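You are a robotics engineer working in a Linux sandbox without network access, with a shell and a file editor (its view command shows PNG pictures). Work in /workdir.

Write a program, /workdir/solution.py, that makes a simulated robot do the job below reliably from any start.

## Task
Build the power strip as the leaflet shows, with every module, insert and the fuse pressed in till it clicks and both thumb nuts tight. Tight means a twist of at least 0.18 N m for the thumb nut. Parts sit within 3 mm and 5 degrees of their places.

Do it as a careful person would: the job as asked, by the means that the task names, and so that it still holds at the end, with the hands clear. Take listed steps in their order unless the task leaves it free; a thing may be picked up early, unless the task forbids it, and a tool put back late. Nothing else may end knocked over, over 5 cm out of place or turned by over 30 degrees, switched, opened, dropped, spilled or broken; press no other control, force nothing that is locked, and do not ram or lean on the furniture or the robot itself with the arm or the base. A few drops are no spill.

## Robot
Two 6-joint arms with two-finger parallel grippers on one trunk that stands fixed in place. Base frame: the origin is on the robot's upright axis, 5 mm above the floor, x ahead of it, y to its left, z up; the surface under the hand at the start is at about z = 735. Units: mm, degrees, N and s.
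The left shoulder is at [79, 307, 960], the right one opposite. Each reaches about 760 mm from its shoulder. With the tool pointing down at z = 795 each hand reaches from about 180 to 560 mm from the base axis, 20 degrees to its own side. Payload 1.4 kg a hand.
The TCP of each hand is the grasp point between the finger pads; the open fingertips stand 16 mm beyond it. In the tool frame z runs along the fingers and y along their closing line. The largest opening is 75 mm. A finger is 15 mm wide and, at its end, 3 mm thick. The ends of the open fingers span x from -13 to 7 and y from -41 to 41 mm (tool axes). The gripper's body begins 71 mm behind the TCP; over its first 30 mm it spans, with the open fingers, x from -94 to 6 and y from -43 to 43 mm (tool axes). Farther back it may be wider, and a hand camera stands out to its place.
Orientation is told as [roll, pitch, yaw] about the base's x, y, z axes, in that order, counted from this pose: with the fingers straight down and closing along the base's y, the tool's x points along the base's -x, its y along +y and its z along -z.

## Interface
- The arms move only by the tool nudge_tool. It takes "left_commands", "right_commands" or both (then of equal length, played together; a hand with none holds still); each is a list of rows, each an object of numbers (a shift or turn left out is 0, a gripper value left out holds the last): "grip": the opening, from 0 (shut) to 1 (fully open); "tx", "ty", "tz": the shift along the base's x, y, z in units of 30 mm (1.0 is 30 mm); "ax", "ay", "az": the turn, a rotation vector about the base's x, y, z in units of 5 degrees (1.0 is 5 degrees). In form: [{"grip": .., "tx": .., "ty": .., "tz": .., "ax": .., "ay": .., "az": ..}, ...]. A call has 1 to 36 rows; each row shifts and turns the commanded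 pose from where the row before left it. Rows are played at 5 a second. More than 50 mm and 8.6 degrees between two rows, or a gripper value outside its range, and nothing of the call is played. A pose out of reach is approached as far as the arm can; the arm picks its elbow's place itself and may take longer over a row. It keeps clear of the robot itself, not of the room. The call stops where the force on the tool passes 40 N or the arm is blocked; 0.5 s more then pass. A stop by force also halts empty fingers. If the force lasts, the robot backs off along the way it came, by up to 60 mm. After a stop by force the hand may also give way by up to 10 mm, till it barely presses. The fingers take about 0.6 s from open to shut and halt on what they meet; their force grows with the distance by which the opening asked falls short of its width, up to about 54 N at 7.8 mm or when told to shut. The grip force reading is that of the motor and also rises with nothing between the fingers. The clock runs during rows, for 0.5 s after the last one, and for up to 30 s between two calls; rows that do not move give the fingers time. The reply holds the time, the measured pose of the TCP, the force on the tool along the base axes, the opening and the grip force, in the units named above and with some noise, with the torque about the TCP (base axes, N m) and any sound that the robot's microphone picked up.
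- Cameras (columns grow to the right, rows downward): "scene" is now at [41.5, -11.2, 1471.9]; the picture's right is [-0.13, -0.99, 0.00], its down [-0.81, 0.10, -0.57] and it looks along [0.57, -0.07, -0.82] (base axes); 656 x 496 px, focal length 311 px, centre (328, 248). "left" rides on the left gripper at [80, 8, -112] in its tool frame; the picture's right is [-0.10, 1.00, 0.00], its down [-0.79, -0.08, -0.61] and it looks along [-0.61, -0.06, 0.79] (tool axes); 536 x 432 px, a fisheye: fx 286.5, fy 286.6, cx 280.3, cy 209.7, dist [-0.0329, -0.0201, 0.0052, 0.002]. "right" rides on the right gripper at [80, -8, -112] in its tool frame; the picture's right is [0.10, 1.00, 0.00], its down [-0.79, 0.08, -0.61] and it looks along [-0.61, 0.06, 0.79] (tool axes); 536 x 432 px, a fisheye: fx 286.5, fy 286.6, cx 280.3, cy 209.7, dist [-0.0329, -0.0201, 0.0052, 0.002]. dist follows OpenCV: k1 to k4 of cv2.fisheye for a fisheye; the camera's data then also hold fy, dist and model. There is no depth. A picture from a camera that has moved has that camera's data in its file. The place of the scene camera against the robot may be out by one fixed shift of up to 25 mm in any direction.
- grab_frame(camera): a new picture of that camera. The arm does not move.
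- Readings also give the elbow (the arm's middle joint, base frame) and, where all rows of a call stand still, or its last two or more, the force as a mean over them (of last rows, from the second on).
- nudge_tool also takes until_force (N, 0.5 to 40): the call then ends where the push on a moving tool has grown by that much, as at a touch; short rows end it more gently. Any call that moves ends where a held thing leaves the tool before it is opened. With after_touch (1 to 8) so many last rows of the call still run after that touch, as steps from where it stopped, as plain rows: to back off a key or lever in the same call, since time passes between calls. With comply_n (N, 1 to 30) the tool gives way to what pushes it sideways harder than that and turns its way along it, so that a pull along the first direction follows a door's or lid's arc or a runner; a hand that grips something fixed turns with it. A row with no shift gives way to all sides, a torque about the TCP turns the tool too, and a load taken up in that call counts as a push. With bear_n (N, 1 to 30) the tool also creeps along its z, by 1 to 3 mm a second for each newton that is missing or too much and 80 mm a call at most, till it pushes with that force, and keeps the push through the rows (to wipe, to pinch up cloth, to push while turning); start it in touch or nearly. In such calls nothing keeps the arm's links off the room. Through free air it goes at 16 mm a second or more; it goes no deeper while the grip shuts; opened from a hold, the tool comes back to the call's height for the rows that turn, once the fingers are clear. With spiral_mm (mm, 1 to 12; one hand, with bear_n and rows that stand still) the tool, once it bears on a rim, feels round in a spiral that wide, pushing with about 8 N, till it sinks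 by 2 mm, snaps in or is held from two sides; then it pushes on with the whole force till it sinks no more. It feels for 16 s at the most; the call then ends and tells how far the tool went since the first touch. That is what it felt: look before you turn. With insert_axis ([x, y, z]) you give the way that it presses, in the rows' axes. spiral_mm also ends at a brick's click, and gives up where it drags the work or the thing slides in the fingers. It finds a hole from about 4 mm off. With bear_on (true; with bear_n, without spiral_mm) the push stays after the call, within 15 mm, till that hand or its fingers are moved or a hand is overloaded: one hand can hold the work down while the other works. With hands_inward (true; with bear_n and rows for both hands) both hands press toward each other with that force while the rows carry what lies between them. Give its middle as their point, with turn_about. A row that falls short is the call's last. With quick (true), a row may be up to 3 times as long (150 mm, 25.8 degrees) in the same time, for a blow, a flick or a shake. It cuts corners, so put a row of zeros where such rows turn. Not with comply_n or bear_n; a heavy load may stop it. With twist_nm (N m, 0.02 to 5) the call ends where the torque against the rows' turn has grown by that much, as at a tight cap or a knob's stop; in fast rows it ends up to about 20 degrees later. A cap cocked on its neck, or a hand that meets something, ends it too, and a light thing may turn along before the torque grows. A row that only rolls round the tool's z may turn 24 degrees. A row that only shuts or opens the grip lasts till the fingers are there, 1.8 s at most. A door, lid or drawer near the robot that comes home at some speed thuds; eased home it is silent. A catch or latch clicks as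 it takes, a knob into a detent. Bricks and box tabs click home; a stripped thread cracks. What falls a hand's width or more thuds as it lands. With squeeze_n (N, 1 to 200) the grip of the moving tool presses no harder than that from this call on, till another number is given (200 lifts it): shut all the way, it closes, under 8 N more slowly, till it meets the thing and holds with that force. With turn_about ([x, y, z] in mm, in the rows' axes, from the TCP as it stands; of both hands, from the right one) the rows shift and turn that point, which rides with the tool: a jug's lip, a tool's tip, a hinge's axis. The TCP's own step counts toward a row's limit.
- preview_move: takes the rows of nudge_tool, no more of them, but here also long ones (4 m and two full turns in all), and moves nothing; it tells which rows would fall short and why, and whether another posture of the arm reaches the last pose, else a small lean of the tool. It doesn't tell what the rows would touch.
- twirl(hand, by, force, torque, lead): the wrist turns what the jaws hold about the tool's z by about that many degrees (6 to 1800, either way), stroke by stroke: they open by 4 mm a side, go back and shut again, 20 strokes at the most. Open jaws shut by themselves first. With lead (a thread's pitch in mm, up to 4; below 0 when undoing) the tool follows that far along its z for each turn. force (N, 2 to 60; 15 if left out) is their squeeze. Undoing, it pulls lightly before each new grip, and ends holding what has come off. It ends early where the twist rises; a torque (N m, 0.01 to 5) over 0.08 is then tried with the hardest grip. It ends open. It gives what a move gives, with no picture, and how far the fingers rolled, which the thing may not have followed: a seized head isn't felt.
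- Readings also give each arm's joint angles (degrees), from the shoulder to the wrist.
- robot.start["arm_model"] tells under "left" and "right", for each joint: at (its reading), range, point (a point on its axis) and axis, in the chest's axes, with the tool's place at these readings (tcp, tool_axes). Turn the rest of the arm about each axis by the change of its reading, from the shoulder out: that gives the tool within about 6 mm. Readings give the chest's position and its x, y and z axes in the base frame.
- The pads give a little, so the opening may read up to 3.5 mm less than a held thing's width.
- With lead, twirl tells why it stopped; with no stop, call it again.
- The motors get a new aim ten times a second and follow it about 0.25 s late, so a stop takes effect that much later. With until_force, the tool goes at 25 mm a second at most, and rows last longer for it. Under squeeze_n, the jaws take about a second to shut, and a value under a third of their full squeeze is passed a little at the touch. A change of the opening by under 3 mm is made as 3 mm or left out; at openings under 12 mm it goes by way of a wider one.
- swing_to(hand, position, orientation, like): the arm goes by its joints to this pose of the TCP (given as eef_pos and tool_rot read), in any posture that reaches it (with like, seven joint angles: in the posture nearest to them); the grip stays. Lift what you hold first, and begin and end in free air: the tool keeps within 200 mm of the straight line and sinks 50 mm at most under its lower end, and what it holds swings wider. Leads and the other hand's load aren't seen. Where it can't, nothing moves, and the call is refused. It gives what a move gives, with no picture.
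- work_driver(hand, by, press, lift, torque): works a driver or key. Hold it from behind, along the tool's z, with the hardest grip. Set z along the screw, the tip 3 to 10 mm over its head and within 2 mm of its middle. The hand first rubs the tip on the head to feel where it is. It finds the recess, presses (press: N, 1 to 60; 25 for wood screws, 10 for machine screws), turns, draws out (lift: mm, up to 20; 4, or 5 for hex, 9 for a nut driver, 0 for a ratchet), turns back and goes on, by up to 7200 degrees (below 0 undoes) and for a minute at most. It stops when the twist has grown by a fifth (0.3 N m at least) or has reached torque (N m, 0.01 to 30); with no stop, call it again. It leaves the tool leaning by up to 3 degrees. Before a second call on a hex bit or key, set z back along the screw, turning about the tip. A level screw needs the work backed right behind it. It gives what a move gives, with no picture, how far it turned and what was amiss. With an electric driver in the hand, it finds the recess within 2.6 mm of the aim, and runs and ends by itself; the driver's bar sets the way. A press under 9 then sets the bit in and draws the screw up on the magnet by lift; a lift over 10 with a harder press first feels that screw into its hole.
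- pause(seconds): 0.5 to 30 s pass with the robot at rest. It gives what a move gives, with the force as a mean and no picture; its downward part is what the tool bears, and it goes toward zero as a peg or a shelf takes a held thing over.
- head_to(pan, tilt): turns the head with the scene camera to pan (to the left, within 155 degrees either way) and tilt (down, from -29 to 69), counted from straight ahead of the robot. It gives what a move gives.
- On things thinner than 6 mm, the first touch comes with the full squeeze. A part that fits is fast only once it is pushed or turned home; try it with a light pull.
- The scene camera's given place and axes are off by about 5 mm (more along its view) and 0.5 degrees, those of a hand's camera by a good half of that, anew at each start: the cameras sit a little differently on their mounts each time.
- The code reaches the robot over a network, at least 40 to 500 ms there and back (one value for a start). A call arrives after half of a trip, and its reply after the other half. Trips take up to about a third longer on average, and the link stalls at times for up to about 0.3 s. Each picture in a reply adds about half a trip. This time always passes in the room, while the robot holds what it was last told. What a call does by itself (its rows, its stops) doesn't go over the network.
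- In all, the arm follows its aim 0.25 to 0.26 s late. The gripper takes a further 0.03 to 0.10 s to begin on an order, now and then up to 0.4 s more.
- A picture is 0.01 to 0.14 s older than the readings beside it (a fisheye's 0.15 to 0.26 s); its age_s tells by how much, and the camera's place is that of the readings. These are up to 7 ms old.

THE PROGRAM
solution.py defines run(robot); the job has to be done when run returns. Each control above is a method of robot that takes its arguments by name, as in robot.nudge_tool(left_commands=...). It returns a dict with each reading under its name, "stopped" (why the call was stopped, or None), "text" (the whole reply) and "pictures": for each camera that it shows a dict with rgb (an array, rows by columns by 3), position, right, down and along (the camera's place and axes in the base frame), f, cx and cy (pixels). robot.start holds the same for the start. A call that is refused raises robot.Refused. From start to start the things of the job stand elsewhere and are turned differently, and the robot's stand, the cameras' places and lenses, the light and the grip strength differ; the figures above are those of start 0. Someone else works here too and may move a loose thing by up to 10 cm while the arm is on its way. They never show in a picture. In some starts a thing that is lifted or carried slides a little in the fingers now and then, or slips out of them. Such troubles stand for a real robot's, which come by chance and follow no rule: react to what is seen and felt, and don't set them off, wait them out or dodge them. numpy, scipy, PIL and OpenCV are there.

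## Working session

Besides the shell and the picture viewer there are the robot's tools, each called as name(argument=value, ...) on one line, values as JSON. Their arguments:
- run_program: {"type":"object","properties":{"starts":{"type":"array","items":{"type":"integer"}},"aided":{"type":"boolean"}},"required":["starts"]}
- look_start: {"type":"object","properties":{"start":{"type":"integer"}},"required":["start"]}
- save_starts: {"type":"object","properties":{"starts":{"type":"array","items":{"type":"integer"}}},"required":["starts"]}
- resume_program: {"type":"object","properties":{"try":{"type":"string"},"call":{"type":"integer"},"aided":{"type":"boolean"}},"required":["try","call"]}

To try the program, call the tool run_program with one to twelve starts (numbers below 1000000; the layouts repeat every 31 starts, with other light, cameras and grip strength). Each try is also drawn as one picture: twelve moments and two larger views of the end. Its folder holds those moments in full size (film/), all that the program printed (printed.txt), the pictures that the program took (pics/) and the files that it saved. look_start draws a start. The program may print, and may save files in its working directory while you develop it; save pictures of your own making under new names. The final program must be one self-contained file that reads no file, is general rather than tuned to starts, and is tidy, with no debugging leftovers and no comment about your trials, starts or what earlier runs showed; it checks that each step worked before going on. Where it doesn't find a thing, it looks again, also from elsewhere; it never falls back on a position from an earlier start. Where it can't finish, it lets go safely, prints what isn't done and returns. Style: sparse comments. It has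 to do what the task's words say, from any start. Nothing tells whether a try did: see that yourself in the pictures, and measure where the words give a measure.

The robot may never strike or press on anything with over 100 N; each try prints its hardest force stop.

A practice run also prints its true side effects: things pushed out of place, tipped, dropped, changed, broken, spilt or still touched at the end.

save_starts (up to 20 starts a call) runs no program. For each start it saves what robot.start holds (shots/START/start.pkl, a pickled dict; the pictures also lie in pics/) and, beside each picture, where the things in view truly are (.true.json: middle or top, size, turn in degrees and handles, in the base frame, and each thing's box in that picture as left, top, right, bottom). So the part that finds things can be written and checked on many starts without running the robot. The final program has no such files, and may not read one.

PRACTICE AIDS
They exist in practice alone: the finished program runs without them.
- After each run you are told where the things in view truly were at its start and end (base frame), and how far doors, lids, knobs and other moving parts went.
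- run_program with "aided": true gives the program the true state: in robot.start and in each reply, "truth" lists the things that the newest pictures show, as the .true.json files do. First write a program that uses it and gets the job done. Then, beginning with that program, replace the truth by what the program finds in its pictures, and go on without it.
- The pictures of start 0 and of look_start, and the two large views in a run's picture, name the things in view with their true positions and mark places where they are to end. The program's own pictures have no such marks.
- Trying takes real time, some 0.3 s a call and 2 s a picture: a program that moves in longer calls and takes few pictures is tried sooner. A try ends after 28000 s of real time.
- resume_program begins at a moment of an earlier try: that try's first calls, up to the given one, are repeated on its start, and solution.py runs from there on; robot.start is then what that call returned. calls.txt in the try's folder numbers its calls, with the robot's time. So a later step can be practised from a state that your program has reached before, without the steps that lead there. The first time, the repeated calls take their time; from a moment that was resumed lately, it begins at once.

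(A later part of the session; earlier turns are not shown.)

```bash
cd /workdir && cat src/g_find.py src/h_plan.py src/i_rig.py src/k_job.py
```

```text
# ---------------------------------------------------------------- finding things

# Ranges of hue, saturation and brightness, with the table as white of brightness 1.
ANY_HUE = (-999, 999)
DARK = (ANY_HUE, (-1, 0.4), (-1, 0.56))
LOOKS = {
    "channel": DARK, "fuse module": DARK, "nut": DARK, "charger": (ANY_HUE, (-1, 0.3), (0.36, 0.76)),
    "white module": (ANY_HUE, (-1, 0.2), (1.09, 9)), "red module": ((-35, 20), (0.45, 2), (0.25, 9)),
    "data module": ((10, 75), (0.12, 0.55), (0.5, 9)), "end block": ((85, 180), (0.22, 2), (0.15, 9)),
    "blue insert": ((190, 250), (0.38, 2), (0.3, 9)), "yellow insert": ((30, 70), (0.55, 2), (0.45, 9)),
    "fuse": ((0, 40), (0.5, 2), (0.5, 9)),
}
CELL = 2.5
GRID = np.stack(np.meshgrid(np.arange(120, 900, CELL), np.arange(-750, 750, CELL), 0, indexing="ij"), -1)[:, :, 0]


def blur(image, sigma):
    return cv2.GaussianBlur(np.asarray(image, np.float32), (0, 0), sigma)


class Search:
    """Looks in one view for things that are not yet known."""

    def __init__(self, belief, view):
        self.belief, self.view = belief, view
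        belief.orient(view)
        self.pixels = np.stack(np.meshgrid(*(np.arange(n) for n in view.rgb.shape[1::-1])), -1)
        spots, grey = view.on_plane(self.pixels, belief.table), view.tones[..., 0]
        usable = view.shows(self.pixels, 2) & ~self.covered(view.screens, 9)
        near = usable & (norm(spots[..., :2] - [430, 0], axis=-1) < (700 if view.arm else 260))
        near = near if near.any() else usable
        low, high = np.percentile(grey[near], (50, 80))
        tint = blur(view.rgb, 0.7) / np.median(view.rgb[near & (grey >= low) & (grey <= high)], axis=0)
        self.rough = blur(np.hypot(*np.gradient(np.log(grey + 10))), 0.8)
        calm = self.rough < 2 * np.percentile(self.rough[near], 30)
        plain = (usable & calm & (np.ptp(tint, axis=-1) < 0.12) & (np.abs(tint[..., 1] - 0.95) < 0.33))[..., None]
        spread = 30 if view.arm else 12
        self.tint = tint * (blur(plain, spread)[..., None] + 0.01) / (blur(tint * plain, spread) + 0.01)
        self.hsv = cv2.cvtColor(self.tint.astype(np.float32), cv2.COLOR_RGB2HSV)
        self.usable, self.plain = usable, plain[..., 0]

    def covered(self, bodies, swell=3):
        """The pixels that show these bodies."""
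        coarse = self.pixels[::2, ::2] + 0.5
        owner = cast(bodies, self.view.eye, self.view.rays(coarse).reshape(-1, 3))[3].reshape(coarse.shape[:2])
        mask = cv2.resize((owner >= 0).astype(np.uint8), self.pixels.shape[1::-1], interpolation=cv2.INTER_NEAREST)
        return cv2.dilate(mask, np.ones((swell, swell), np.uint8)) > 0

    def flat(self, image, height):
        """An image laid onto the grid, so high above the table."""
        uv = self.view.project(GRID + (self.belief.table + height) * UP)
        return sample(np.asarray(image, np.float32), uv) * self.view.shows(uv, 1)

    def likeness(self, kind):
        """For each pixel, from 0 to 1, how well it suits a kind of part."""
        if kind == "cover":
            return np.clip(self.rough / np.median(self.rough[self.plain]) / 3 - 0.5, 0, 1) * (self.hsv[..., 1] < 0.2)
        low, high = np.array(LOOKS[kind], np.float32).T
        hsv = self.hsv.copy()
        hsv[..., 0] = (hsv[..., 0] + 60) % 360 - 60
        return np.clip(np.minimum(hsv - low, high - hsv) / [10, 0.08, 0.06] + 0.5, 0, 1).prod(-1)

    def leads(self, kind, most=5):
        """Likely places (x, y, yaw, score) for a kind of part, the best first."""
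        self.belief.orient(self.view)
        length, width, height = extent(kind) * self.belief.scale
        long = length > 100
        image = self.flat(self.likeness(kind) * self.usable * ~self.covered(self.belief.bodies()), min(height, width) / 2 - 12 * long)
        if long:
            u, v = np.mgrid[-90:91, -90:91] * CELL
            yaws, responses = np.arange(0, 180, 3), []
            for c, s in zip(np.cos(np.radians(yaws)), np.sin(np.radians(yaws))):
                outside = np.maximum(np.abs(c * u + s * v) - length / 2, np.abs(c * v - s * u) - width / 2 - 3)
                core, ring = (outside < 0) & (outside > -20), (outside > 4) & (outside < 16)
                responses.append(cv2.filter2D(image, -1, core / core.sum() - ring / ring.sum()))
            response, yaw = np.max(responses, 0), yaws[np.argmax(responses, 0)]
        else:
            radius = (length * width * height) ** (1 / 3) / 2 / CELL
            response = blur(image, 0.7 * radius) - blur(image, 1.4 * radius)
            yaw = 0 * response
        peaks = (response == ndimage.maximum_filter(response, int(width / CELL) + 4)) & (response > 0.07)
        found = np.c_[GRID[peaks][:, :2], yaw[peaks], response[peaks]]
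        return found[np.argsort(-found[:, 3])[:most]]

    def best_fit(self, kind, poses, span, variants=(np.eye(4),)):
        """Tries a part at all these poses, each slid by up to span; gives the fit that explains most edges."""
        view, others = self.view, self.belief.bodies()
        body = Body(SHAPES[kind], None, 1.0 if kind in UNSCALED else self.belief.scale)
        prior = stiffness([8, 8, 0.5, 0.3, 0.3, 15] if view.arm else [15, 15, 4, 0.2, 0.2, 5])
        swept = sorted((sweep(view, body.at(pose), span, others) for pose in poses), key=lambda found: -found[1])

        def best(starts, radii):
            fits = [refine(view, body.at(pose), prior, others, radii) for pose in starts]
            return max(fits, key=lambda fit: fit.merit)

        pose = best([pose for pose, _ in swept[:4]], (5, 3, 2)).pose
        middle = shift(apply(pose, np.mean(body.bounds(), axis=0)))
        return best([middle @ variant @ inv(middle) @ pose for variant in variants], (4, 2))

    def identify(self, kind, lead, ways):
        """The pose of a part that lies near a lead in one of these ways, if it is there."""
        long = extent(kind)[0] > 100
        poses = []
        for rest in ways:
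            upright = abs(rest[2, 2]) > 0.9
            yaws = (-2, 0, 2) if long else (0,) if kind in ROUND and upright else range(0, 360 if kind == "fuse" else 180, 12)
            poses += [shift(*lead[:2], self.belief.table) @ turn(2, lead[2] + yaw) @ rest for yaw in yaws]
        fit = self.best_fit(kind, poses, 22 if long else 5 + extent(kind)[1] / 4, turn(2, range(0, 360, 180 if long else 90)))
        fit.colour = self.colouring(kind, fit.pose)
        return fit

    def colouring(self, kind, pose):
        """How much more a part's colour shows inside its outline than just around it."""
        body = Body(SHAPES[kind][:1 if kind == "fuse" else None], pose, self.belief.scale)
        free, like = self.usable & ~self.covered(self.belief.bodies()), self.likeness(kind)
        inside = self.covered([body], 1)
        away = ndimage.distance_transform_edt(~inside)
        inner, outer = like[inside & free], like[(away > 2) & (away < 7) & free]
        return inner.sum() / (len(inner) + 1) - outer.sum() / (len(outer) + 1)

    def leaflet(self, channel):
        """The pose of the leaflet, which stands somewhere behind the channel."""
        yaw = wrap(bearing(channel[:3, 0]) + 90, 180) - 90
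        poses = [shift(channel[:3, 3]) @ turn(2, yaw) @ shift(x, y, 0) @ turn(2, skew) @ turn(0, LEAFLET_LEAN)
                 for x in (-120, 0, 120) for y in (100, 220) for skew in range(-20, 21, 4)]
        return self.best_fit("leaflet", poses, 65)


# ---------------------------------------------------------------- planning of grasps and regrasps

HOVER = 45.0        # height from which a hand looks and comes straight down
SPARE = 16.0        # by how much the open fingers are wider than what they take
BITE = 4.5          # how far the fingertips reach past the point that they hold
MOST_FORCE = 32.0
GRIP_HEIGHT = {"end block": 22, "blue insert": 21, "yellow insert": 21, "fuse": 26.5, "nut": 9.5, "cover": 10}


def grasps(kind, scale):
    """Tool poses in the part's frame, with the width between the fingers and a cost for holding it badly."""
    size, height = extent(kind) * scale, GRIP_HEIGHT.get(kind, 26) * scale
    axes = [(np.eye(4), size[1], 0), (turn(2, 90), size[0], 0.5), (turn(0, 90), size[2], 2)]
    holds = [((0, 0, height), (0, 0, 16 - BITE), 0), ((0, 0, height), (3, 0, 16 - BITE), 0.5)]
    if kind == "cover":
        holds = [((x, 0, height), holds[0][1], abs(x) / 25) for x in (0, -25, 25, -50, 50, -75, 75)]
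    elif size[1] > 30:
        holds.append(((0, 0, height - 4), (0, 0, 22), 2))
    found = [(shift(spot) @ frame @ turn(2, flip) @ turn(1, tilt) @ DOWN @ shift(-np.array(pad)), width, cost + extra)
             for frame, width, cost in axes[:1 if kind in (*ROUND, "cover") else 3] for spot, pad, extra in holds
             for flip in (0, 180) for tilt in range(-180, 180, 6)]
    return [np.array(column) for column in zip(*found)]


def hand_points():
    """Points on the hand's skin for shut fingers; for each, which way it moves as they open."""
    points = []
    for z in (16, 13, 9, 5, 0, -5, -11, -18, -26, -34, -42, -50, -63):
        back, thick = np.interp(z, (-50, -33, 16), (-94, -54, -6)), np.interp(z, (-50, -9, 16), (30, 7, 2.5))
        for side in (-1, 1):
            points += [(x, side * (thick + SPARE / 2), z, side) for x in np.linspace(back, 7, 3 + int((7 - back) / 25))]
            points += [(x, side * y, z, side) for x in (back, 7) for y in (0, thick / 2 + SPARE / 4)]
    points += [(x, y, -63, 0) for x in (-94, -60, -26, 7) for y in (-40, -13, 13, 40)]
    points += [(x, y, z, 0) for x, z in ((86, -106), (99, -120), (86, -134), (45, -118)) for y in (-20, 20)]
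    points += [(-44 + r * np.cos(a), r * np.sin(a), z, 0) for r, z in ((45, -90), (32, -125), (50, -166), (45, -210))
               for a in np.arange(8) * np.pi / 4]
    return np.array(points)


HAND = hand_points()


class Relief:
    """The heights of all that stands on the table, swollen by several margins."""
    CORNER, CELLS, CELL, MARGINS = np.array([-100, -900]), (550, 900), 2.0, (1, 4, 8, 14)

    def __init__(self, table, lumps):
        """Each lump is a set of points whose hull reaches down to the table."""
        self.table, heights = table, np.full(self.CELLS, table - 99, np.float32)
        beam = np.array([(x, y, 890) for x in (-100, 146) for y in (-900, 900)])
        bases = [shoulder(side) + 60 * turn(2, np.arange(0, 360, 30))[:, :3, 0] + 90 * UP for side in (-1, 1)]
        for lump in sorted([beam, *bases, *lumps], key=lambda points: points[:, 2].max()):
            hull = cv2.convexHull(((lump[:, :2] - self.CORNER) / self.CELL * 16)[:, ::-1].astype(np.int32))
            cv2.fillConvexPoly(heights, hull, float(lump[:, 2].max()), shift=4)
        discs = [cv2.getStructuringElement(cv2.MORPH_ELLIPSE, (int(m / self.CELL) * 2 + 1,) * 2) for m in self.MARGINS]
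        self.maps = np.stack([cv2.dilate(heights, disc) + m for disc, m in zip(discs, self.MARGINS)], -1)
        self.room = cv2.distanceTransform((heights < table).astype(np.uint8), cv2.DIST_L2, 5) * self.CELL

    def cell(self, points):
        index = np.clip(np.round((points[..., :2] - self.CORNER) / self.CELL).astype(int), 0, np.array(self.CELLS) - 1)
        return index[..., 0], index[..., 1]

    def clearance(self, tools, points):
        """How high a set of points that rides with the tool stays over everything, at each tool pose."""
        points = points @ tools[:, :3, :3].transpose(0, 2, 1) + tools[:, None, :3, 3]
        return (points[..., 2] - np.maximum(self.maps[self.cell(points)][..., -1], self.table + self.MARGINS[-1])).min(1)

    def crowding(self, tools, widths):
        """A cost for how near the hand comes to things at each tool pose; infinite where it would touch."""
        points = HAND[:, :3] @ tools[:, :3, :3].transpose(0, 2, 1) + tools[:, None, :3, 3]
        points += (np.reshape(widths, (-1, 1)) / 2 * HAND[:, 3])[..., None] * tools[:, None, :3, 1]
        broken, tip = (points[..., 2:] < self.maps[self.cell(points)]).sum(-1), HAND[:, 2] > -30
        over = points[..., 2] - self.table
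        cost = np.array([0, 0.05, 0.3, 1.2, np.inf])[broken[:, tip].max(1)]
        cost += np.array([0, 0.7, 3, np.inf, np.inf])[broken[:, ~tip].max(1)]
        return cost + pinch(over[:, tip].min(1), 1.2, 3) / 3 + pinch(over[:, ~tip].min(1), 5, 15)


def pinch(room, least, ample):
    """A cost that grows as some room shrinks from ample to the least that will do."""
    return np.where(room < least, np.inf, 3 * np.clip((ample - room) / (ample - least), 0, 1) ** 2)


@dataclass
class Move:
    arm: Arm
    grasp: np.ndarray    # the tool's pose in the part's frame
    width: float
    target: np.ndarray   # where the part goes
    final: bool
    cost: float


class Planner:
    def __init__(self, belief, arms, relief):
        self.belief, self.arms, self.relief = belief, arms, relief

    def effort(self, arm, tools, widths, force=0.0):
        """A cost for working at each tool pose, coming from above and pressing down; infinite where it can't be."""
        base, zeros = self.belief.main_flaws(arm)
        q, above = (inverse(arm.side, inv(base) @ raised(tools, height)) - zeros for height in (0, HOVER))
        lean = np.degrees(np.arccos(np.clip(-tools[:, 2, 2], -1, 1)))
        cost = (lean / 45) ** 2 + (q[:, 4] / 70) ** 2 + (q[:, 5] / 200) ** 2 + pinch(q[:, 2], 0, 70)
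        cost += pinch(room_of(q), 2.5, 12) + pinch(np.minimum(room_of(q + zeros), room_of(above)), -1, 4) / 3
        if force:
            cost += pinch(room_of(q + strain(arm.side, q.T, 12 * UP, -force * UP)), -1, 4)
        for batch in np.array_split(np.flatnonzero(cost < np.inf), 1 + len(cost) // 2000):
            cost[batch] += self.relief.crowding(tools[batch], np.broadcast_to(widths, len(cost))[batch])
        return cost

    def chart(self, poses, holds, widths, force=0.0):
        """The effort for each pose of a part, each arm and each grasp."""
        costs = np.full((len(poses), len(self.arms), len(holds)), np.inf, np.float32)
        ups = np.array(poses)[:, 2, :3]
        i, j = np.nonzero((np.abs(ups @ holds[:, :3, 1].T) < 0.12) & (ups @ holds[:, :3, 2].T < -0.42))
        for k, arm in enumerate(self.arms):
            costs[i, k, j] = self.effort(arm, np.array(poses)[i] @ holds[j], widths[j], force)
        return costs

    def first_move(self, part, goal, force, spots, banned=()):
        """The first of the moves that best take a part to its goal, by way of free spots if need be."""
        kind, scale, pose = part.kind, self.belief.scale, self.belief.pose(part)
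        holds, widths, flaws = grasps(kind, scale)
        spins = twins(kind) if kind in ROUND else np.eye(4)[None]
        picks, targets = self.chart(pose @ spins, holds, widths), goal @ twins(kind)
        for arm, tool in banned:
            alike = np.einsum("ijab,ab->ij", (pose @ spins[:, None] @ holds)[..., :3, :3], tool[:3, :3]) > 2.985
            picks[:, self.arms.index(arm)][alike] += 8
        places = self.chart(targets, holds, widths, force)
        to_go = np.zeros(len(targets))
        toll = flaws + 5
        if (picks.min(0) + places.min(0) + toll).min() > 11:
            lying = rests(kind, scale)
            lean = angle(pose[2, :3], UP)
            ways = [rest for rest in lying if lean > 135 or min(angle(rest[2, :3], up) for up in (UP, pose[2, :3])) < 20]
            yaws = turn(2, np.arange(0, 360, 15))
            stages = np.array([shift(*spot, self.belief.table) @ yaws @ rest for rest in ways for spot in spots]).reshape(-1, 4, 4)
            staged = self.chart(stages, holds, widths)
            risk = pinch(self.relief.room[self.relief.cell(stages[:, :3, 3])], 0, 70) + (kind == "fuse") * stages[:, 2, 2] * 4
            targets, places = np.r_[targets, stages], np.r_[places, staged]
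            to_go = np.r_[to_go, np.full(len(stages), np.inf)]
            for _ in range(4):
                left = (staged + toll + (places + to_go[:, None, None]).min(0)).min((1, 2)).reshape(-1, len(yaws))
                free = (kind in ROUND) & (np.abs(stages[::len(yaws), 2, 2:3]) > 0.9)
                to_go[len(to_go) - len(stages):] = np.where(free, left.min(1, keepdims=True), left).ravel() + risk
        onward = places + to_go[:, None, None]
        total = picks + toll + onward.min(0)
        spin, arm, hold = np.unravel_index(total.argmin(), total.shape)
        target = onward[:, arm, hold].argmin()
        if total.min() < np.inf:
            return Move(self.arms[arm], spins[spin] @ holds[hold], widths[hold], targets[target] @ inv(spins[spin]),
                        to_go[target] == 0, total.min())


# ---------------------------------------------------------------- moving and looking

RUN_UP = np.array([0.2, 0.55, 0.7, -0.7, 0.35, 0.35])    # degrees that each joint has to slide to arrive exactly


class Rig:
    """Moves the hands and what they hold to true poses, and keeps the belief up to date."""

    def __init__(self, robot):
        self.robot, self.arms = robot, [Arm(robot, name) for name in ("left", "right")]
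        self.belief, self.channel = Belief(robot.start, self.arms), Part("channel")
        self.clutter, self.tabletop, self.parked = [], None, set()

    def tool(self, arm):
        return self.belief.tool(arm)[0]

    def load(self, arm):
        return next((part for part in self.belief.parts if part.carrier is arm), None)

    def relief(self, *without):
        lumps = list(self.clutter)
        for part in self.belief.parts:
            body = self.belief.body(part)
            if part.kind == "leaflet":
                lumps += [apply(body.pose, [(x, y + up, z) for x in (-215, 215) for up, z in ((0, 5), (40, -40))])
                          for y in range(0, 320, 15)]
            elif part not in without and part.carrier not in self.arms:
                lumps += [apply(body.pose, solid.corners * body.scale) for solid in body.solids]
        return Relief(self.belief.table, lumps)

    def bulk(self, arm):
        """Points on a hand and its load, in the tool frame."""
        points, load = HAND[:, :3] + np.outer(HAND[:, 3], [0, OPEN / 2, 0]), self.load(arm)
        if load:
            lattice = [np.linspace(lo, hi, 2 + int((hi - lo) / 25)) for lo, hi in zip(*self.belief.body(load).bounds())]
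            points = np.r_[points, apply(load.local, list(itertools.product(*lattice)))]
        return points

    def park(self, arm):
        if arm not in self.parked:
            self.cross(arm, inverse(arm.side, shift(250, 480 * arm.side, 980) @ turn(2, 40 * arm.side) @ DOWN))
            self.parked.add(arm)

    def travel(self, arm, tool, **options):
        self.park(self.arms[arm is self.arms[0]])
        self.parked.discard(arm)
        self.cross(arm, self.belief.joints(arm, tool), **options)

    def cross(self, arm, goal, **options):
        """Swings all joints to a goal, lifting the arm at the shoulder as far as it takes to clear everything."""
        goal, (base, zeros) = np.clip(goal, LOWEST, HIGHEST), self.belief.main_flaws(arm)
        relief, bulk, t, ways = self.relief(), self.bulk(arm), np.linspace(0, 1, 60)[:, None], []
        for lift, fold in itertools.product((0, 5, 10, 16, 24, 34), (0, 0.8)):
            path = arm.q + (goal - arm.q) * (1 - np.cos(np.pi * t)) / 2 + np.sin(np.pi * t) * lift * np.array([0, -1, fold, 0, 0, 0])
            path = np.clip(path, LOWEST, HIGHEST)
            tools = base @ frames(arm.side, (path + zeros).T)[-1]
            room = relief.clearance(tools, bulk)
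            wanted = np.minimum(*(room[end] - 4 + 0.3 * norm(tools[:, :3, 3] - tools[end, :3, 3], axis=1) for end in (0, -1)))
            ways.append((np.maximum(np.minimum(wanted, 30) - room, 0).max() + 0.2 * lift + fold, path))
        path = min(ways, key=lambda way: way[0])[1]
        rows = 2 + int(np.abs(np.diff(path, axis=0) / [5, 5, 5, 7, 7, 7]).sum(0).max())
        arm.follow(path[np.linspace(0, len(path) - 1, rows + 1).round().astype(int)], **options)

    def glide(self, arm, tool, stride=8, **options):
        """Goes straight to a true tool pose."""
        here = self.tool(arm)
        arm.follow(np.array([self.belief.joints(arm, pose) for pose in (here, *line(here, tool, stride))]), **options)

    def settle(self, arm, tool, tolerances, frame=np.eye(4), tries=5):
        """Comes onto a pose with a short run-up, again and again till a frame on the tool is within these tolerances."""
        goal, drag = self.belief.joints(arm, tool), DRAG * np.sign(RUN_UP)
        aim = goal + drag
        for n in range(tries):
            if (np.abs(offset(self.tool(arm) @ frame, tool @ frame)) < tolerances).all():
                return
            arm.play([aim - RUN_UP - 2 * drag] * 2 + [aim - RUN_UP, aim])
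            aim = aim + (goal - self.belief.joints(arm, self.tool(arm))) / (1.3 + n / 2)

    def bear(self, arm, tool, point, force, torque=0.0, rows=2, **options):
        """Holds a true tool pose while it pushes at a point of the tool, and twists about the vertical."""
        ahead = strain(arm.side, arm.q + self.belief.main_flaws(arm)[1], point, force, torque * UP)
        ahead += np.clip(3 * ahead, -DRAG, DRAG)
        arm.play(np.linspace(arm.aim, self.belief.joints(arm, tool, ahead) + ahead, rows + 1)[1:], **options)

    def picture(self, arm=None):
        camera = arm.name if arm else "scene"
        view = View(self.robot.grab_frame(camera=camera)["pictures"][camera], arm)
        if arm:
            self.belief.age(arm)
        return view

    def look(self, arm, *parts):
        """Takes a picture and learns from the channel and these parts; gives those that are where they should be."""
        view = self.picture(arm)
        self.belief.anchor(view, self.channel)
        return [part for part in parts if self.belief.measure(view, part, 0.6).good]

    def viewpoint(self, arm, points, distance, tried=()):
        """A tool pose with a steep view of some points, unlike those already tried."""
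        tools = np.array([turn(2, yaw) @ turn(1, tilt) @ turn(0, roll) @ DOWN for yaw in range(-180, 180, 15)
                          for tilt in range(-60, 41, 10) for roll in (-20, 0, 20)])
        eye, sight = self.belief.mounts[arm][:3, 3], unit([-0.3, 0, 1])
        (base, zeros), middle = self.belief.main_flaws(arm), np.mean(points, axis=0)
        tools = shift(middle) @ tools @ shift(-eye - distance * sight)
        q, rays = inverse(arm.side, inv(base) @ tools) - zeros, (points - middle) @ tools[:, :3, :3] + distance * sight
        hidden = (np.abs(rays[..., :2] / rays[..., 2:] + [0.28, 0]) > [0.3, 0.75]).any(-1).mean(1)
        cost = 8 * (1 + tools[:, 2, :3] @ sight) + 3 * hidden + (np.abs(q - arm.q).max(1) + np.abs(q[:, 4:]).sum(1)) / 300
        cost += pinch(room_of(q), 1, 6) + pinch(self.relief().clearance(tools, self.bulk(arm)), 5, 30)
        for other in tried:
            cost += 2 * np.exp(np.einsum("iab,ab->i", tools[:, :3, :3], other[:3, :3]) - 3) ** 3
        if cost.min() == np.inf:
            raise Trouble(f"the {arm.name} hand can't look at {np.round(middle)}")
        return tools[cost.argmin()]

    def calibrate(self, arm):
        """Learns an arm's flaws by looking at the whole channel, then at its nearer half, from several sides."""
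        tried, found = [], 0
        while found < 7:
            if len(tried) > found + 5:
                raise Trouble(f"the {arm.name} hand doesn't see the channel")
            channel = self.belief.pose(self.channel)
            along = np.linspace(-190 if found < 3 else 0, 190, 7) * np.sign(channel[1, 0]) * arm.side
            tried.append(self.viewpoint(arm, apply(channel, np.outer(along, [1, 0, 0])), 330 - 15 * found, tried))
            self.travel(arm, tried[-1], gap=OPEN - 8 * found, rest=2)
            view = self.picture(arm)
            self.belief.measure(view, Part("fingers", np.eye(4), arm), 0.7)
            found += self.belief.anchor(view, self.channel, 0.84)


# ---------------------------------------------------------------- handling

ROUGH, FINE = np.array([1.0, 1.0, 1.2, 2, 2, 2]), np.array([0.45, 0.45, 1.0, 1, 1, 0.8])


class Handling(Rig):
    """Takes parts up, puts them down and regrasps them."""

    def free_spots(self, relief):
        """Some well spread places on the table with room around them."""
        places = np.array(list(itertools.product(range(220, 640, 10), range(-450, 450, 10))), float)
        merit = 3 * np.minimum(relief.room[relief.cell(places)], 60) - 0.1 * norm(places - [380, 0], axis=1)
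        spots, apart = [], np.full(len(places), 150.0)
        for _ in range(12):
            spots.append(places[(merit + apart).argmax()])
            apart = np.minimum(apart, norm(places - spots[-1], axis=1))
        return spots

    def plan(self, part, goal, force):
        relief = self.relief(part)
        return Planner(self.belief, self.arms, relief).first_move(part, goal, force, self.free_spots(relief))

    def take(self, part, move):
        arm, belief = move.arm, self.belief
        self.travel(arm, raised(belief.pose(part) @ move.grasp, HOVER), gap=move.width + SPARE, rest=2)
        if part not in self.look(arm, part):
            raise Trouble(f"the {part.kind} isn't where it was")
        tool = belief.pose(part) @ move.grasp
        self.glide(arm, raised(tool, 8))
        self.glide(arm, tool, 3)
        self.settle(arm, tool, ROUGH, shift(0, 0, 12), 3)
        arm.play(gap=0, rest=4)
        if abs(arm.gap + 0.65 - move.width) > 2:
            raise Trouble(f"the fingers missed the {part.kind}")
        tool, ideal = self.tool(arm), inv(move.grasp)
        error = offset(np.eye(4), inv(tool) @ belief.pose(part) @ move.grasp) * [1, 0, 1, 0, 1, 0]
        belief.put(part, arm, tool @ moved(np.eye(4), error) @ ideal, [0.7, 0.3, 0.7, 0.6, 1.2, 0.6])
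        self.glide(arm, raised(tool, HOVER + 15), 12, rest=2)
        self.look(arm, part)

    def carry(self, part, pose, stride=6, tolerances=None, **options):
        arm, tool = part.carrier, pose @ inv(part.local)
        self.glide(arm, tool, stride, **options)
        if tolerances is not None:
            self.settle(arm, tool, tolerances, part.local)

    def let_go(self, part, carrier, spare=SPARE):
        arm = part.carrier
        arm.relax()
        self.belief.put(part, carrier, self.belief.pose(part), [1, 1, 1.5, 1.5, 1.5, 2])
        arm.play(gap=arm.gap + spare, rest=3)
        self.glide(arm, raised(self.tool(arm), HOVER), rest=2)

    def put_down(self, part, pose):
        arm = part.carrier
        self.travel(arm, raised(pose, HOVER) @ inv(part.local), rest=2)
        self.look(arm, part)
        self.carry(part, raised(pose, 4), 8, ROUGH * [3, 3, 2, 1, 1, 1])
        self.carry(part, raised(pose, -2), 2)
        self.let_go(part, None)
        self.belief.put(part, None, shift(*self.belief.pose(part)[:2, 3] - pose[:2, 3], 0) @ pose, [2, 2, 0.02, 0.02, 0.02, 3])
        if part not in self.look(arm, part):
            raise Trouble(f"the {part.kind} didn't stay where it was put")

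    def fetch(self, kind, goal, force):
        """Gets a part of this kind into a hand, held so that it can go to its goal."""
        for _ in range(5):
            moves = [(self.plan(part, goal, force), part) for part in self.belief.parts if part.kind == kind and not part.carrier]
            if not any(move for move, _ in moves):
                raise Trouble(f"there is no way to grasp the {kind}")
            move, part = min((pair for pair in moves if pair[0]), key=lambda pair: pair[0].cost)
            self.take(part, move)
            if move.final:
                return part, inv(goal) @ move.target
            self.put_down(part, move.target)
        raise Trouble(f"the {kind} can't be turned the right way")


class Fitting(Handling):
    def height(self, part, goal):
        return self.belief.pose(part)[2, 3] - goal[2, 3]

    def enter(self, part, goal, mouth, inside, pecks=25):
        """Pecks round a rim, so high above its goal, till the held part sinks to the height that counts as inside."""
        arm, rim, dice = part.carrier, mouth, np.random.default_rng(0)
        for n in range(pecks):
            aside = shift(*dice.normal(0, min(0.06 * n, 0.8), 2), 0)
            tool = aside @ raised(goal, rim) @ inv(part.local)
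            q = self.belief.joints(arm, tool)
            dip = np.eye(6)[1] / -jacobian(arm.side, q, part.local[:3, 3])[2, 1]
            self.settle(arm, self.belief.tool(arm, q - 2 * dip)[0], FINE, part.local, 4)
            arm.follow(self.belief.joints(arm, self.tool(arm)) + np.outer([0, 0.5, 3, 8], dip))
            self.note("dip", part, goal)
            if inside < self.height(part, goal) < rim - 2.5:
                self.carry(part, raised(goal, inside - 6), 4)
                self.note("down", part, goal)
            if self.height(part, goal) < inside:
                return
            rim = min(self.height(part, goal), mouth + 1.5)
        raise Trouble(f"the {part.kind} doesn't find its way in")

    def note(self, *a):
        pass
```

```bash
cd /workdir && cat dev/build.sh dev/harness.py dev/e5.py dev/lib.py dev/lg.py dev/sv.py dev/ekf3.py dev/ekf2.py
```

```text
#!/bin/bash
# build.sh            : src/*.py -> solution.py
# build.sh dev files  : src/*.py + files -> dev/built.py, solution.py imports it (so that states can be pickled)
cd /workdir
if [ $# -eq 0 ]; then cat src/*.py > solution.py; python3 -c "import solution" && wc -l solution.py; rm -rf __pycache__
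else cat src/*.py $@ > dev/built.py; printf 'import sys\nsys.path.insert(0, "/workdir/dev")\nfrom built import run\n' > solution.py; (cd dev; python3 -c "import built"); fi
# ======================= dev harness
import pickle, time, traceback, os, sys
np.set_printoptions(precision=2,suppress=True,linewidth=200)
KIND={'module channel':'channel','strip cover':'cover','charger module':'charger','thumb nut':'nut','fuse carrier':'fuse'}
LOGF=None; VIEWS=[]; TRUTH=[]
def fmt(x):
    if isinstance(x,(np.ndarray,list,tuple)): return '['+' '.join(fmt(v) for v in x)+']'
    if isinstance(x,(float,np.floating)): return '%.1f'%x
    if isinstance(x,Part): return x.kind
    if isinstance(x,Arm): return x.name
    return str(x)
def log(*a):
    global LOGF
    LOGF=LOGF or open('log.txt','w'); print(*map(fmt,a),file=LOGF,flush=True)
class Proxy:
    def __init__(s,r,n=0): s.r=r; s.n=n; s.start=r.start; s.Refused=r.Refused
    def __getattr__(s,k):
        def f(**kw):
            s.n+=1; out=getattr(s.r,k)(**kw)
            if out.get('truth'): TRUTH[:]=out['truth']
            x={k:v for k,v in out.items() if v and not k.startswith(('left_','right_','chest','head','left joints','right joints')) and k not in('t','text','truth','pictures')}
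            if x: log('   !call',s.n,k,x)
            return out
        return f
def flush_view():
    if VIEWS:
        n,pic,view,ms,gap=VIEWS.pop(); os.makedirs('v',exist_ok=True)
        pickle.dump(dict(pic={**pic,'rgb':cv2.imencode('.png',np.asarray(pic['rgb']))[1]},ms=ms,gap=gap),open(f'v/{n}.pkl','wb'))
_measure=Belief.measure
def measure(self,view,part,*a,**k):
    self.orient(view); P0=inv(view.pose)@self.pose(part); f=_measure(self,view,part,*a,**k)
    if f.expected and VIEWS and VIEWS[0][2] is view:
        self.orient(view); VIEWS[0][3].append((part.kind,self.pose(part),self.scale,view.pose,view.arm and self.tool(view.arm)[0],[(p.kind,self.pose(p)) for p in self.parts if p is not part]))
        log('     see',VIEWS[0][0],part.kind,'%.2f'%f.share,int(f.count),fmt(offset(P0,inv(view.pose)@self.pose(part))[:3]),'' if f.good else 'BAD')
    return f
Belief.measure=measure
_vinit=View.__init__
def vinit(self,picture,arm=None):
    _vinit(self,picture,arm)
    if ROBOT: flush_view(); VIEWS.append((ROBOT.n,{**picture,"arm":arm and (arm.name,arm.q,arm.aim)},self,[],arm and arm.gap))
View.__init__=vinit; ROBOT=None
def traced(cls,name,before=None,after=None):
    if not hasattr(cls,name): return
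    f=getattr(cls,name)
    def g(self,*a,**k):
        n=ROBOT.n if ROBOT else 0
        if before and ROBOT: log(ROBOT.n,name,*before(self,*a,**k))
        out=f(self,*a,**k)
        if after and ROBOT: log('  ',ROBOT.n,name,f'({ROBOT.n-n})',*after(self,out,*a,**k))
        return out
    setattr(cls,name,g)
_play=Arm.play; MOVES=[]
def play(self,*a,**k):
    q0=self.q; _play(self,*a,**k); MOVES.append((ROBOT.n,self.side,sys._getframe(2).f_code.co_name if sys._getframe(1).f_code.co_name=='follow' else sys._getframe(1).f_code.co_name,q0,self.q,self.aim,self.reply[self.name+'_force'],self.reply[self.name+'_ft_torque'],self.gap))
Arm.play=play
def lean(T): return angle(-T[:3,2],UP)*np.sign(-T[2,0] or 1)
traced(Rig,'settle',after=lambda s,o,arm,tool,tol,frame=np.eye(4),*a,**k:[offset(tool@frame,s.tool(arm)@frame)])
traced(Handling,'take',before=lambda s,p,m:[p,m.arm,'at',s.belief.pose(p)[:3,3],'w',m.width,'lean',lean(s.belief.pose(p)@m.grasp),'->',lean(m.target@m.grasp),m.target[:3,3],'final' if m.final else 'stage',m.cost],
   after=lambda s,o,p,m:['gap',m.arm.gap,'inhand',offset(np.eye(4),p.local@m.grasp)])
def truth_near(p):
    if TRUTH: t=min(TRUTH,key=lambda t:norm(np.array(t['centre'])-p)); return {k:v for k,v in t.items() if k!='size'}
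def checkpoint(job,name):
    job.robot=None; pickle.dump(MOVES,open('moves.pkl','wb'))
    for a in job.arms: a.robot=None; a.reply={k:v for k,v in a.reply.items() if k not in('pictures','truth')}
    pickle.dump((job,ROBOT.n),open(f'c{ROBOT.n}.pkl','wb')); log('== CHECKPOINT',ROBOT.n,name,'%.0fs'%(time.time()-T0),'cpu %.0f'%time.process_time()); job.robot=ROBOT
    for a in job.arms: a.robot=ROBOT
def begin(robot,cls,state=None):
    global ROBOT,T0
    ROBOT=Proxy(robot); T0=time.time()
    if not state: pickle.dump({**robot.start,'pictures':{k:{**p,'rgb':None} for k,p in robot.start['pictures'].items()}},open('start.pkl','wb')); return cls(ROBOT)
    job,ROBOT.n=pickle.load(open(f'/workdir/runs/{state}.pkl','rb')); job.robot=ROBOT; job.__class__=cls
    for a in job.arms: a.robot=ROBOT
    return job
def aided_census(job):
    B=job.belief
    for a in job.arms: job.park(a)
    job.robot.head_to(pan=0,tilt=55); v=job.picture(); Tr=list(TRUTH)
    c=[t for t in Tr if t['name']=='module channel'][0]; B.put(job.channel,None,shift(*c['centre'][:2],B.table)@turn(2,c['yaw']),[3,3,.02,.02,.02,1]); B.measure(v,job.channel,.4)
    S=Search(B,v); f=S.leaflet(B.pose(job.channel)); B.put(Part('leaflet'),None,raised(f.pose,B.table-f.pose[2,3]),[5,5,.05,.05,.05,1])
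    for a in job.arms: job.calibrate(a)
    B.orient(v)
    for t in Tr:
        k=KIND.get(t['name'],t['name']); c=np.array(t['centre']); rgb=sample(v.rgb,v.project(c[None]))[0]
        if k=='mains module': k='red module' if rgb[0]>1.6*rgb[1] else 'white module'
        if k=='data insert': k='blue insert' if rgb[2]>rgb[0] else 'yellow insert'
        if k=='fuse block': job.clutter.append(c+np.array([(x,y,25) for x in(-30,30) for y in(-30,30)]))
        if k not in SHAPES or k=='channel': continue
        P=shift(c[0],c[1],B.table)@turn(2,t['yaw']); p=Part(k)
        if t['tilt']>45:
            arm=job.arms[int(c[1]<0)]; job.travel(arm,job.viewpoint(arm,c[None],240),rest=2,gap=75); h=job.picture(arm); B.anchor(h,job.channel)
            f=Search(B,h).identify(k,np.r_[c[:2],0],rests(k,B.scale)[1:3]); P=f.pose; log('identify',k,f.share*100,f.colour*100,P[:3,2])
        B.put(p,None,P,[3,3,.02,.02,.02,2])
def state(job,tag,part,goal): log('  ',ROBOT.n,tag,offset(np.eye(4),inv(goal)@job.belief.pose(part)),part.carrier.heard if isinstance(part.carrier,Arm) else '')
Fitting.note=state
def put_in(job,kind,host,x,z,mouth,inside,forces,plan_h=0,spare=8):
    B=job.belief; seat=lambda:B.pose(host)@shift(np.array([x,0,z])*B.scale)
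    part,twin=job.fetch(kind,raised(seat(),plan_h),max(forces)); arm=part.carrier; goal=lambda:seat()@twin; refs=[p for p in(host,part) if p is not job.channel]
    job.travel(arm,raised(goal(),mouth+30)@inv(part.local),rest=2); job.look(arm,*refs)
    job.carry(part,raised(goal(),mouth+8),6,rest=2); job.look(arm,*refs)
    job.enter(part,goal(),mouth,inside)
    for F in forces:
        h=(B.pose(part)-goal())[2,3]; job.bear(arm,raised(goal(),h)@inv(part.local),part.local[:3,3],-F*UP); state(job,f'F{F}',part,goal())
        if arm.heard: break
    arm.play(rest=1); job.look(arm,*refs); state(job,'seen',part,goal()); arm.relax(); state(job,'relaxed',part,goal())
    job.let_go(part,host,spare); job.look(arm,*refs); state(job,'released',part,goal()); log(truth_near(B.pose(part)[:3,3]+15*UP))
    checkpoint(job,kind); return part
FS=(4,8,12,16,20,24,28)
def run(robot):
    job=begin(robot,Fitting)
    try:
        aided_census(job); checkpoint(job,'census')
        for i,k in enumerate(('fuse module','white module','red module','white module','charger','data module')):
            put_in(job,k,job.channel,(i-2.5)*BAY,FLOOR,39 if i else 14.5,8,FS)
    except Exception: log(traceback.format_exc())
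    flush_view()
import glob,pickle,sys,time
def load(upto='z'):
    src=''.join(open(f).read() for f in sorted(glob.glob('/workdir/src/*.py')) if f.split('/')[-1][0]<=upto)
    open('/tmp/_sol.py','w').write(src); sys.path.insert(0,'/tmp')
load()
from _sol import *
np.set_printoptions(precision=2,suppress=True,linewidth=160)
def overlay(view,bodies,others=(),z=2,crop=None,text=''):
    im=cv2.resize((255*(view.rgb/255.)**0.7).astype('uint8'),None,fx=z,fy=z,interpolation=cv2.INTER_CUBIC)
    U=[]
    for b in bodies:
        o=Outline(view,b,[x for x in bodies if x is not b]+list(others))
        if len(o.points)==0: continue
        uv,ac,gap,cl=o.match(view,b.pose,2); U.append(uv)
        for p,g,c in zip(uv,gap,cl):
            cv2.circle(im,tuple(np.round(((p+.5)*z-.5)*16).astype(int)),14,(0,255,0) if c>.3 and abs(g)<.9 else (255,0,0),-1,cv2.LINE_AA,4)
    if isinstance(crop,int):
        c=(U[0].min(0)+U[0].max(0))/2 if U else view.centre; h,w=view.rgb.shape[:2]
        x0=int(np.clip(c[0]-crop/2,0,w-crop));y0=int(np.clip(c[1]-crop/2,0,h-crop)); crop=(x0,y0,x0+crop,y0+crop)
    if crop: im=im[int(crop[1]*z):int(crop[1]*z)+int((crop[3]-crop[1])*z),int(crop[0]*z):int(crop[0]*z)+int((crop[2]-crop[0])*z)]
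    if view.dist is not None: im=im[::-1,::-1]
    im=im.copy(); cv2.putText(im,text,(3,14),0,.45,(255,255,0),1)
    return im
def mont(ims,cols,out='/tmp/a.png'):
    h=max(i.shape[0] for i in ims);w=max(i.shape[1] for i in ims)
    ims=[np.pad(i,((0,h-i.shape[0]),(0,w-i.shape[1]),(0,0))) for i in ims]
    while len(ims)%cols: ims.append(ims[0]*0)
    cv2.imwrite(out,np.vstack([np.hstack(ims[i:i+cols]) for i in range(0,len(ims),cols)])[...,::-1])
def toolpose(l,h):
    T=shift(l[h+'_eef_pos']); T[:3,:3]=Rotation.from_euler('xyz',l[h+'_tool_rot'],degrees=True).as_matrix()@np.diag([-1.,1,-1]); return T
def oldlog(n):
    L=pickle.load(open(glob.glob(f'/workdir/runs/{n:03d}_*/log.pkl')[0],'rb')); return L[0] if isinstance(L,tuple) else L
def rundir(r): r=str(r); return glob.glob(f'/workdir/runs/{int(r.split("_")[0]):03d}_start{r.split("_")[1] if "_" in r else "*"}')[0]
def getview(d,n,arms):
    D=pickle.load(open(f'{d}/v/{n}.pkl','rb')); D['pic']['rgb']=cv2.imdecode(D['pic']['rgb'],1); a=None
    if D['pic']['arm']: nm,q,aim=D['pic']['arm']; a=arms[nm=='right']; a.q,a.aim,a.gap=q,aim,D['gap']
    return View(D['pic'],a),D
def views(d): return sorted(int(f.split('/')[-1][:-4]) for f in glob.glob(d+'/v/*.pkl'))
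def fresh(d):
    class R: start=pickle.load(open(d+'/start.pkl','rb'))
    return Rig(R)
# lg.py RUN[_S] [from [to]] : compact log
import sys,glob,re
r=sys.argv[1]; d=glob.glob(f'/workdir/runs/{int(r.split("_")[0]):03d}_start{r.split("_")[1] if "_" in r else "*"}')[0]
lo,hi=(list(map(int,sys.argv[2:4]))+[0,10**9][len(sys.argv[2:4]):]); n=0; out=''
for l in open(d+'/log.txt'):
    l=l.strip(); m=re.match(r'(?:see |== CHECKPOINT |!call )?(\d+) ',l); n=int(m[1]) if m else n
    if not lo<=n<=hi or re.match(r'[~^]+$',l): continue
    if l.startswith('see'):
        if 'fingers' in l: continue
        l=re.sub(r'see (\d+) (\w\w\w)[a-z ]*',r'@\1 \2 ',l); l=re.sub(r' \[(-?0\.[0-3] ?){3}\]','',l)
    l=l.replace('-0.0','0').replace(' 0.0',' 0').replace('[0.0','[0'); l=re.sub(r'(?<![\d])0\.','.',l)
    out+=('\n' if ' take ' in l and 'at [' in l or l.startswith(('==','File','Trace','TROUBLE')) else ' | ')+l[:260]
print(out)
# sv.py RUN[_startS] call[r|f] ... : overlays of logged views (r raw crop, f full frame, F full raw)
import sys; sys.path.insert(0,'/workdir/dev')
from lib import *
r=sys.argv[1]; d=glob.glob(f'/workdir/runs/{int(r.split("_")[0]):03d}_start{r.split("_")[1] if "_" in r else "*"}')[0]; ims=[]
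for i in sys.argv[2:]:
    D=pickle.load(open(f'{d}/v/{int(i.rstrip("rfFzZ"))}.pkl','rb')); D['pic']['rgb']=cv2.imdecode(D['pic']['rgb'],1); v=View(D['pic']); bs=[];oth=[]
    if D['ms']:
        k,P,S,v.pose,tool,others=D['ms'][-1]; v.screens=[Body(finger_solids(D['gap']),tool)] if D['gap'] is not None else []
        allb=[(k,P)]+others; seen=[m for m in D['ms']]
        for k,P in allb:
            if k=='fingers': continue
            (bs if any(m[0]==k and norm(m[1][:3,3]-P[:3,3])<8 for m in seen) else oth).append(Body(SHAPES[k],P,1 if k in UNSCALED else S))
    c=i[-1]; z,crop=(1.2,None) if c in 'fF' else (3.5,(215,110,355,250)) if c in 'zZ' else (1.7,(130,50,430,330))
    ims.append(overlay(v,[] if c in 'rFZ' else bs,oth,z=z,crop=crop,text=i))
mont(ims,min(2 if ims[0].shape[1]>600 else 3,len(ims)))
import sys; sys.path.insert(0,'/workdir/dev')
from lib import *
d=rundir(sys.argv[1]); job=fresh(d); B=job.belief; ns=[n for n in views(d) if n<=int(sys.argv[2])]
v,D=getview(d,ns[0],job.arms); P=D['ms'][0][1]; B.put(job.channel,None,raised(P,B.table-P[2,3]),[10,10,.02,.02,.02,1]); P0=B.P.copy()
for p in range(3):
    B.P=P0.copy(); out=[]
    for n in ns:
        v,D=getview(d,n,job.arms)
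        if v.arm: B.age(v.arm); B.measure(v,Part('fingers',np.eye(4),v.arm),.7)
        B.orient(v); A=inv(v.pose)@B.pose(job.channel); f=B.measure(v,job.channel,.6); B.orient(v); out.append('%d:%.2f/%.1f'%(n,f.share,norm(offset(A,inv(v.pose)@B.pose(job.channel))[:3])))
    print(*out,round(B.scale,4),round(B.table,1))
for a in job.arms: print(B.x[B.slots[a]['links']].reshape(7,6)); print(*[B.x[B.slots[a][k]] for k in('flex','play','mount')])
import sys,os; sys.path.insert(0,'/workdir/dev')
from lib import *
import _sol
exec(sys.argv[1],_sol.__dict__)
for s in (2,5,14):
    L,M=pickle.load(open(f'/workdir/runs/008_start{s}/log.pkl','rb')); st=pickle.load(open(f'/workdir/runs/008_start{s}/start.pkl','rb'))
    class R: start=st
    arms={h:Arm(R,h) for h in('left','right')}; B=Belief(st,list(arms.values()))
    c=[t for t in st['truth'] if t['name']=='module channel'][0]
    ch=Part('channel',None); B.put(ch,None,shift(*c['centre'][:2],B.table)@turn(2,c['yaw']),[10,10,.01,.01,.01,2])
    v=View(st['pictures']['scene']); f=B.measure(v,ch,.5)
    aim={(m[0],m[3]['t']):m[1] for m in M}; E=[]
    for i,(tag,h,r,l) in enumerate(L):
        a=arms[h]; a.read(l); a.aim=aim[(h,l['t'])]; B.age(a)
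        v=View(r['pictures'][h],a)
        if i%45<3: B.measure(v,Part('fingers',np.eye(4),a),.85)
        T0=inv(B.pose(ch))@B.tool(a)[0]; f=B.measure(v,ch,.8); T1=inv(B.pose(ch))@B.tool(a)[0]
        if i%45>=10 and f and f.good: E.append((tag,offset(T0,T1),f.surprise))
    print(s,*[np.std([e[1] for e in E if e[0]==tg],0) for tg in('cal','cal2')],round(np.mean([e[2] for e in E]),2),round(B.scale-c['size'][0]/368,4))
    for a in arms.values(): print('   ',B.x[B.slots[a]['flex']],B.x[B.slots[a]['play']])
```

```bash
cd /workdir && export OMP_NUM_THREADS=1 && python3 dev/ekf3.py 21 43 && python3 dev/lg.py 21 0 45 && sed -n 1,45p runs/021_start2/calls.txt | cut -c1-200
```

```text
4:0.79/10.9 6:0.92/26.7 9:0.95/13.6 11:0.82/5.7 13:0.15/0.0 16:0.93/8.3 18:0.91/2.0 20:0.86/1.2 23:0.91/21.7 25:0.58/0.0 27:0.93/21.7 29:0.94/0.7 31:0.06/0.0 33:0.94/2.3 35:0.94/0.8 38:0.89/1.7 40:0.75/1.3 43:0.92/0.3 1.0866 730.2
4:0.80/1.2 6:0.92/1.7 9:0.95/2.1 11:0.93/3.1 13:0.80/6.1 16:0.93/2.5 18:0.95/1.6 20:0.88/1.5 23:0.93/2.1 25:0.26/0.0 27:0.89/2.9 29:0.83/0.5 31:0.09/0.0 33:0.94/0.9 35:0.94/0.9 38:0.89/1.8 40:0.42/0.0 43:0.91/0.7 1.0853 730.7
4:0.80/0.2 6:0.92/0.3 9:0.95/1.9 11:0.93/2.6 13:0.80/4.2 16:0.93/1.5 18:0.94/1.9 20:0.90/0.5 23:0.93/1.4 25:0.28/0.0 27:0.92/1.9 29:0.88/0.5 31:0.09/0.0 33:0.94/0.9 35:0.93/0.5 38:0.89/1.5 40:0.58/0.0 43:0.92/0.5 1.084 731.1
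[[-12.47   3.31   7.96  -0.25  -0.82   0.01]
 [ -0.     0.01   0.     0.    -0.     0.  ]
 [ -0.02   0.01   0.07  -0.01  -0.1   -0.03]
 [  0.14   0.01   0.02   0.     0.41   0.03]
 [  0.     0.01  -0.01  -0.    -3.88   0.03]
 [  0.     0.01   0.02   2.37   0.     0.  ]
 [ -0.03  -0.01   0.02   0.    -0.01   1.42]]
[ 0.01  0.13 -0.02  0.39  0.78  0.63] [-0.04  0.08  0.11  0.09  0.09  0.06] [-1.4  -1.03  1.5   0.06 -0.48  0.23]
[[19.1  -1.77 -4.83 -0.1  -0.32 -0.02]
 [ 0.    0.01 -0.    0.   -0.   -0.  ]
 [ 0.    0.01 -0.01  0.   -0.04  0.  ]
 [-0.06  0.01  0.04 -0.   -0.12  0.  ]
 [-0.    0.01  0.01 -0.    5.56  0.  ]
 [-0.    0.01 -0.01  1.2  -0.   -0.  ]
 [-0.    0.02 -0.01 -0.   -0.   -1.28]]
[0.05 0.02 0.04 0.36 0.82 0.61] [0.14 0.09 0.09 0.09 0.11 0.05] [-0.89  0.32  2.88 -0.21 -0.1   0.02]
 | @4 cha .79 180 [-2.6 -6.5 -8.3] | @6 cha .92 800 [-23.3 -13.4 3.6] | @9 cha .95 1205 [1.3 -11.8 1.5] | @11 cha .92 1537 [.8 3.4 -2.6] | @13 cha 03 15 BAD | @13 cha .95 512 [-5.5 3.6 3.5] | @16 cha .93 714 [-2.3 .7 1.9] | @18 cha .94 945 [-3.2 -1.8 4.5] | @20 cha .80 1356 BAD | @20 cha .94 1577 [-.7 -3.0 -2.9] | @23 cha .94 1138 [15.2 7.1 5.1] | @25 cha .63 986 BAD | @25 cha .93 1362 [7.5 7.4 7.3] | @27 cha .82 1251 BAD | @27 cha .92 1411 [1.5 10.1 -2.7] | @29 cha .86 636 [-.2 -.6 -.1] | @31 cha .91 817 [-2.5 .9 -1.8] | @33 cha .85 798 [-3.8 -1.7 .2] | @35 cha .83 660 BAD | @35 cha .92 734 [1.0 -2.0 -2.0] | @38 cha .89 772 [2.1 -3.7 -1.4] | identify blue insert 100.0 97.8 [-.2 1.0 0] | @40 cha .83 10 [-2.3 -.1 .6] | identify yellow insert 85.5 90.7 [.9 .4 0] | @43 cha .76 574 [.4 -2.1 2.3] | identify fuse 87.8 91.5 [-.4 -.9 .2]
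== CHECKPOINT 43 census 83s cpu 18
43 take fuse module right at [379.0 -460.0 734.0] w 48.5 lean 12.0 -> 12.0 [441.0 63.2 741.3] final 5.8 | @45 fus .89 162 [1.1 -1.0 2.0]
1 2.2 s nudge_tool
2 5.4 s nudge_tool
3 6.6 s head_to
4 6.7 s grab_frame
5 16.0 s nudge_tool
6 16.1 s grab_frame
7 25.5 s nudge_tool
8 26.6 s nudge_tool
9 26.6 s grab_frame
10 31.4 s nudge_tool
11 31.5 s grab_frame
12 36.9 s nudge_tool
13 37.0 s grab_frame
14 46.1 s nudge_tool
15 47.5 s nudge_tool
16 47.6 s grab_frame
17 51.6 s nudge_tool
18 51.6 s grab_frame
19 56.6 s nudge_tool
20 56.7 s grab_frame
21 61.9 s nudge_tool
22 66.2 s nudge_tool
23 66.2 s grab_frame
24 70.7 s nudge_tool
25 70.8 s grab_frame
26 80.5 s nudge_tool
27 80.5 s grab_frame
28 86.3 s nudge_tool
29 86.3 s grab_frame
30 89.7 s nudge_tool
31 89.8 s grab_frame
32 95.8 s nudge_tool
33 95.9 s grab_frame
34 99.2 s nudge_tool
35 99.3 s grab_frame
36 103.7 s nudge_tool
37 110.4 s nudge_tool
38 110.5 s grab_frame
39 115.0 s nudge_tool
40 115.1 s grab_frame
41 122.4 s nudge_tool
42 125.6 s nudge_tool
43 125.7 s grab_frame
44 130.5 s nudge_tool
45 130.6 s grab_frame
```

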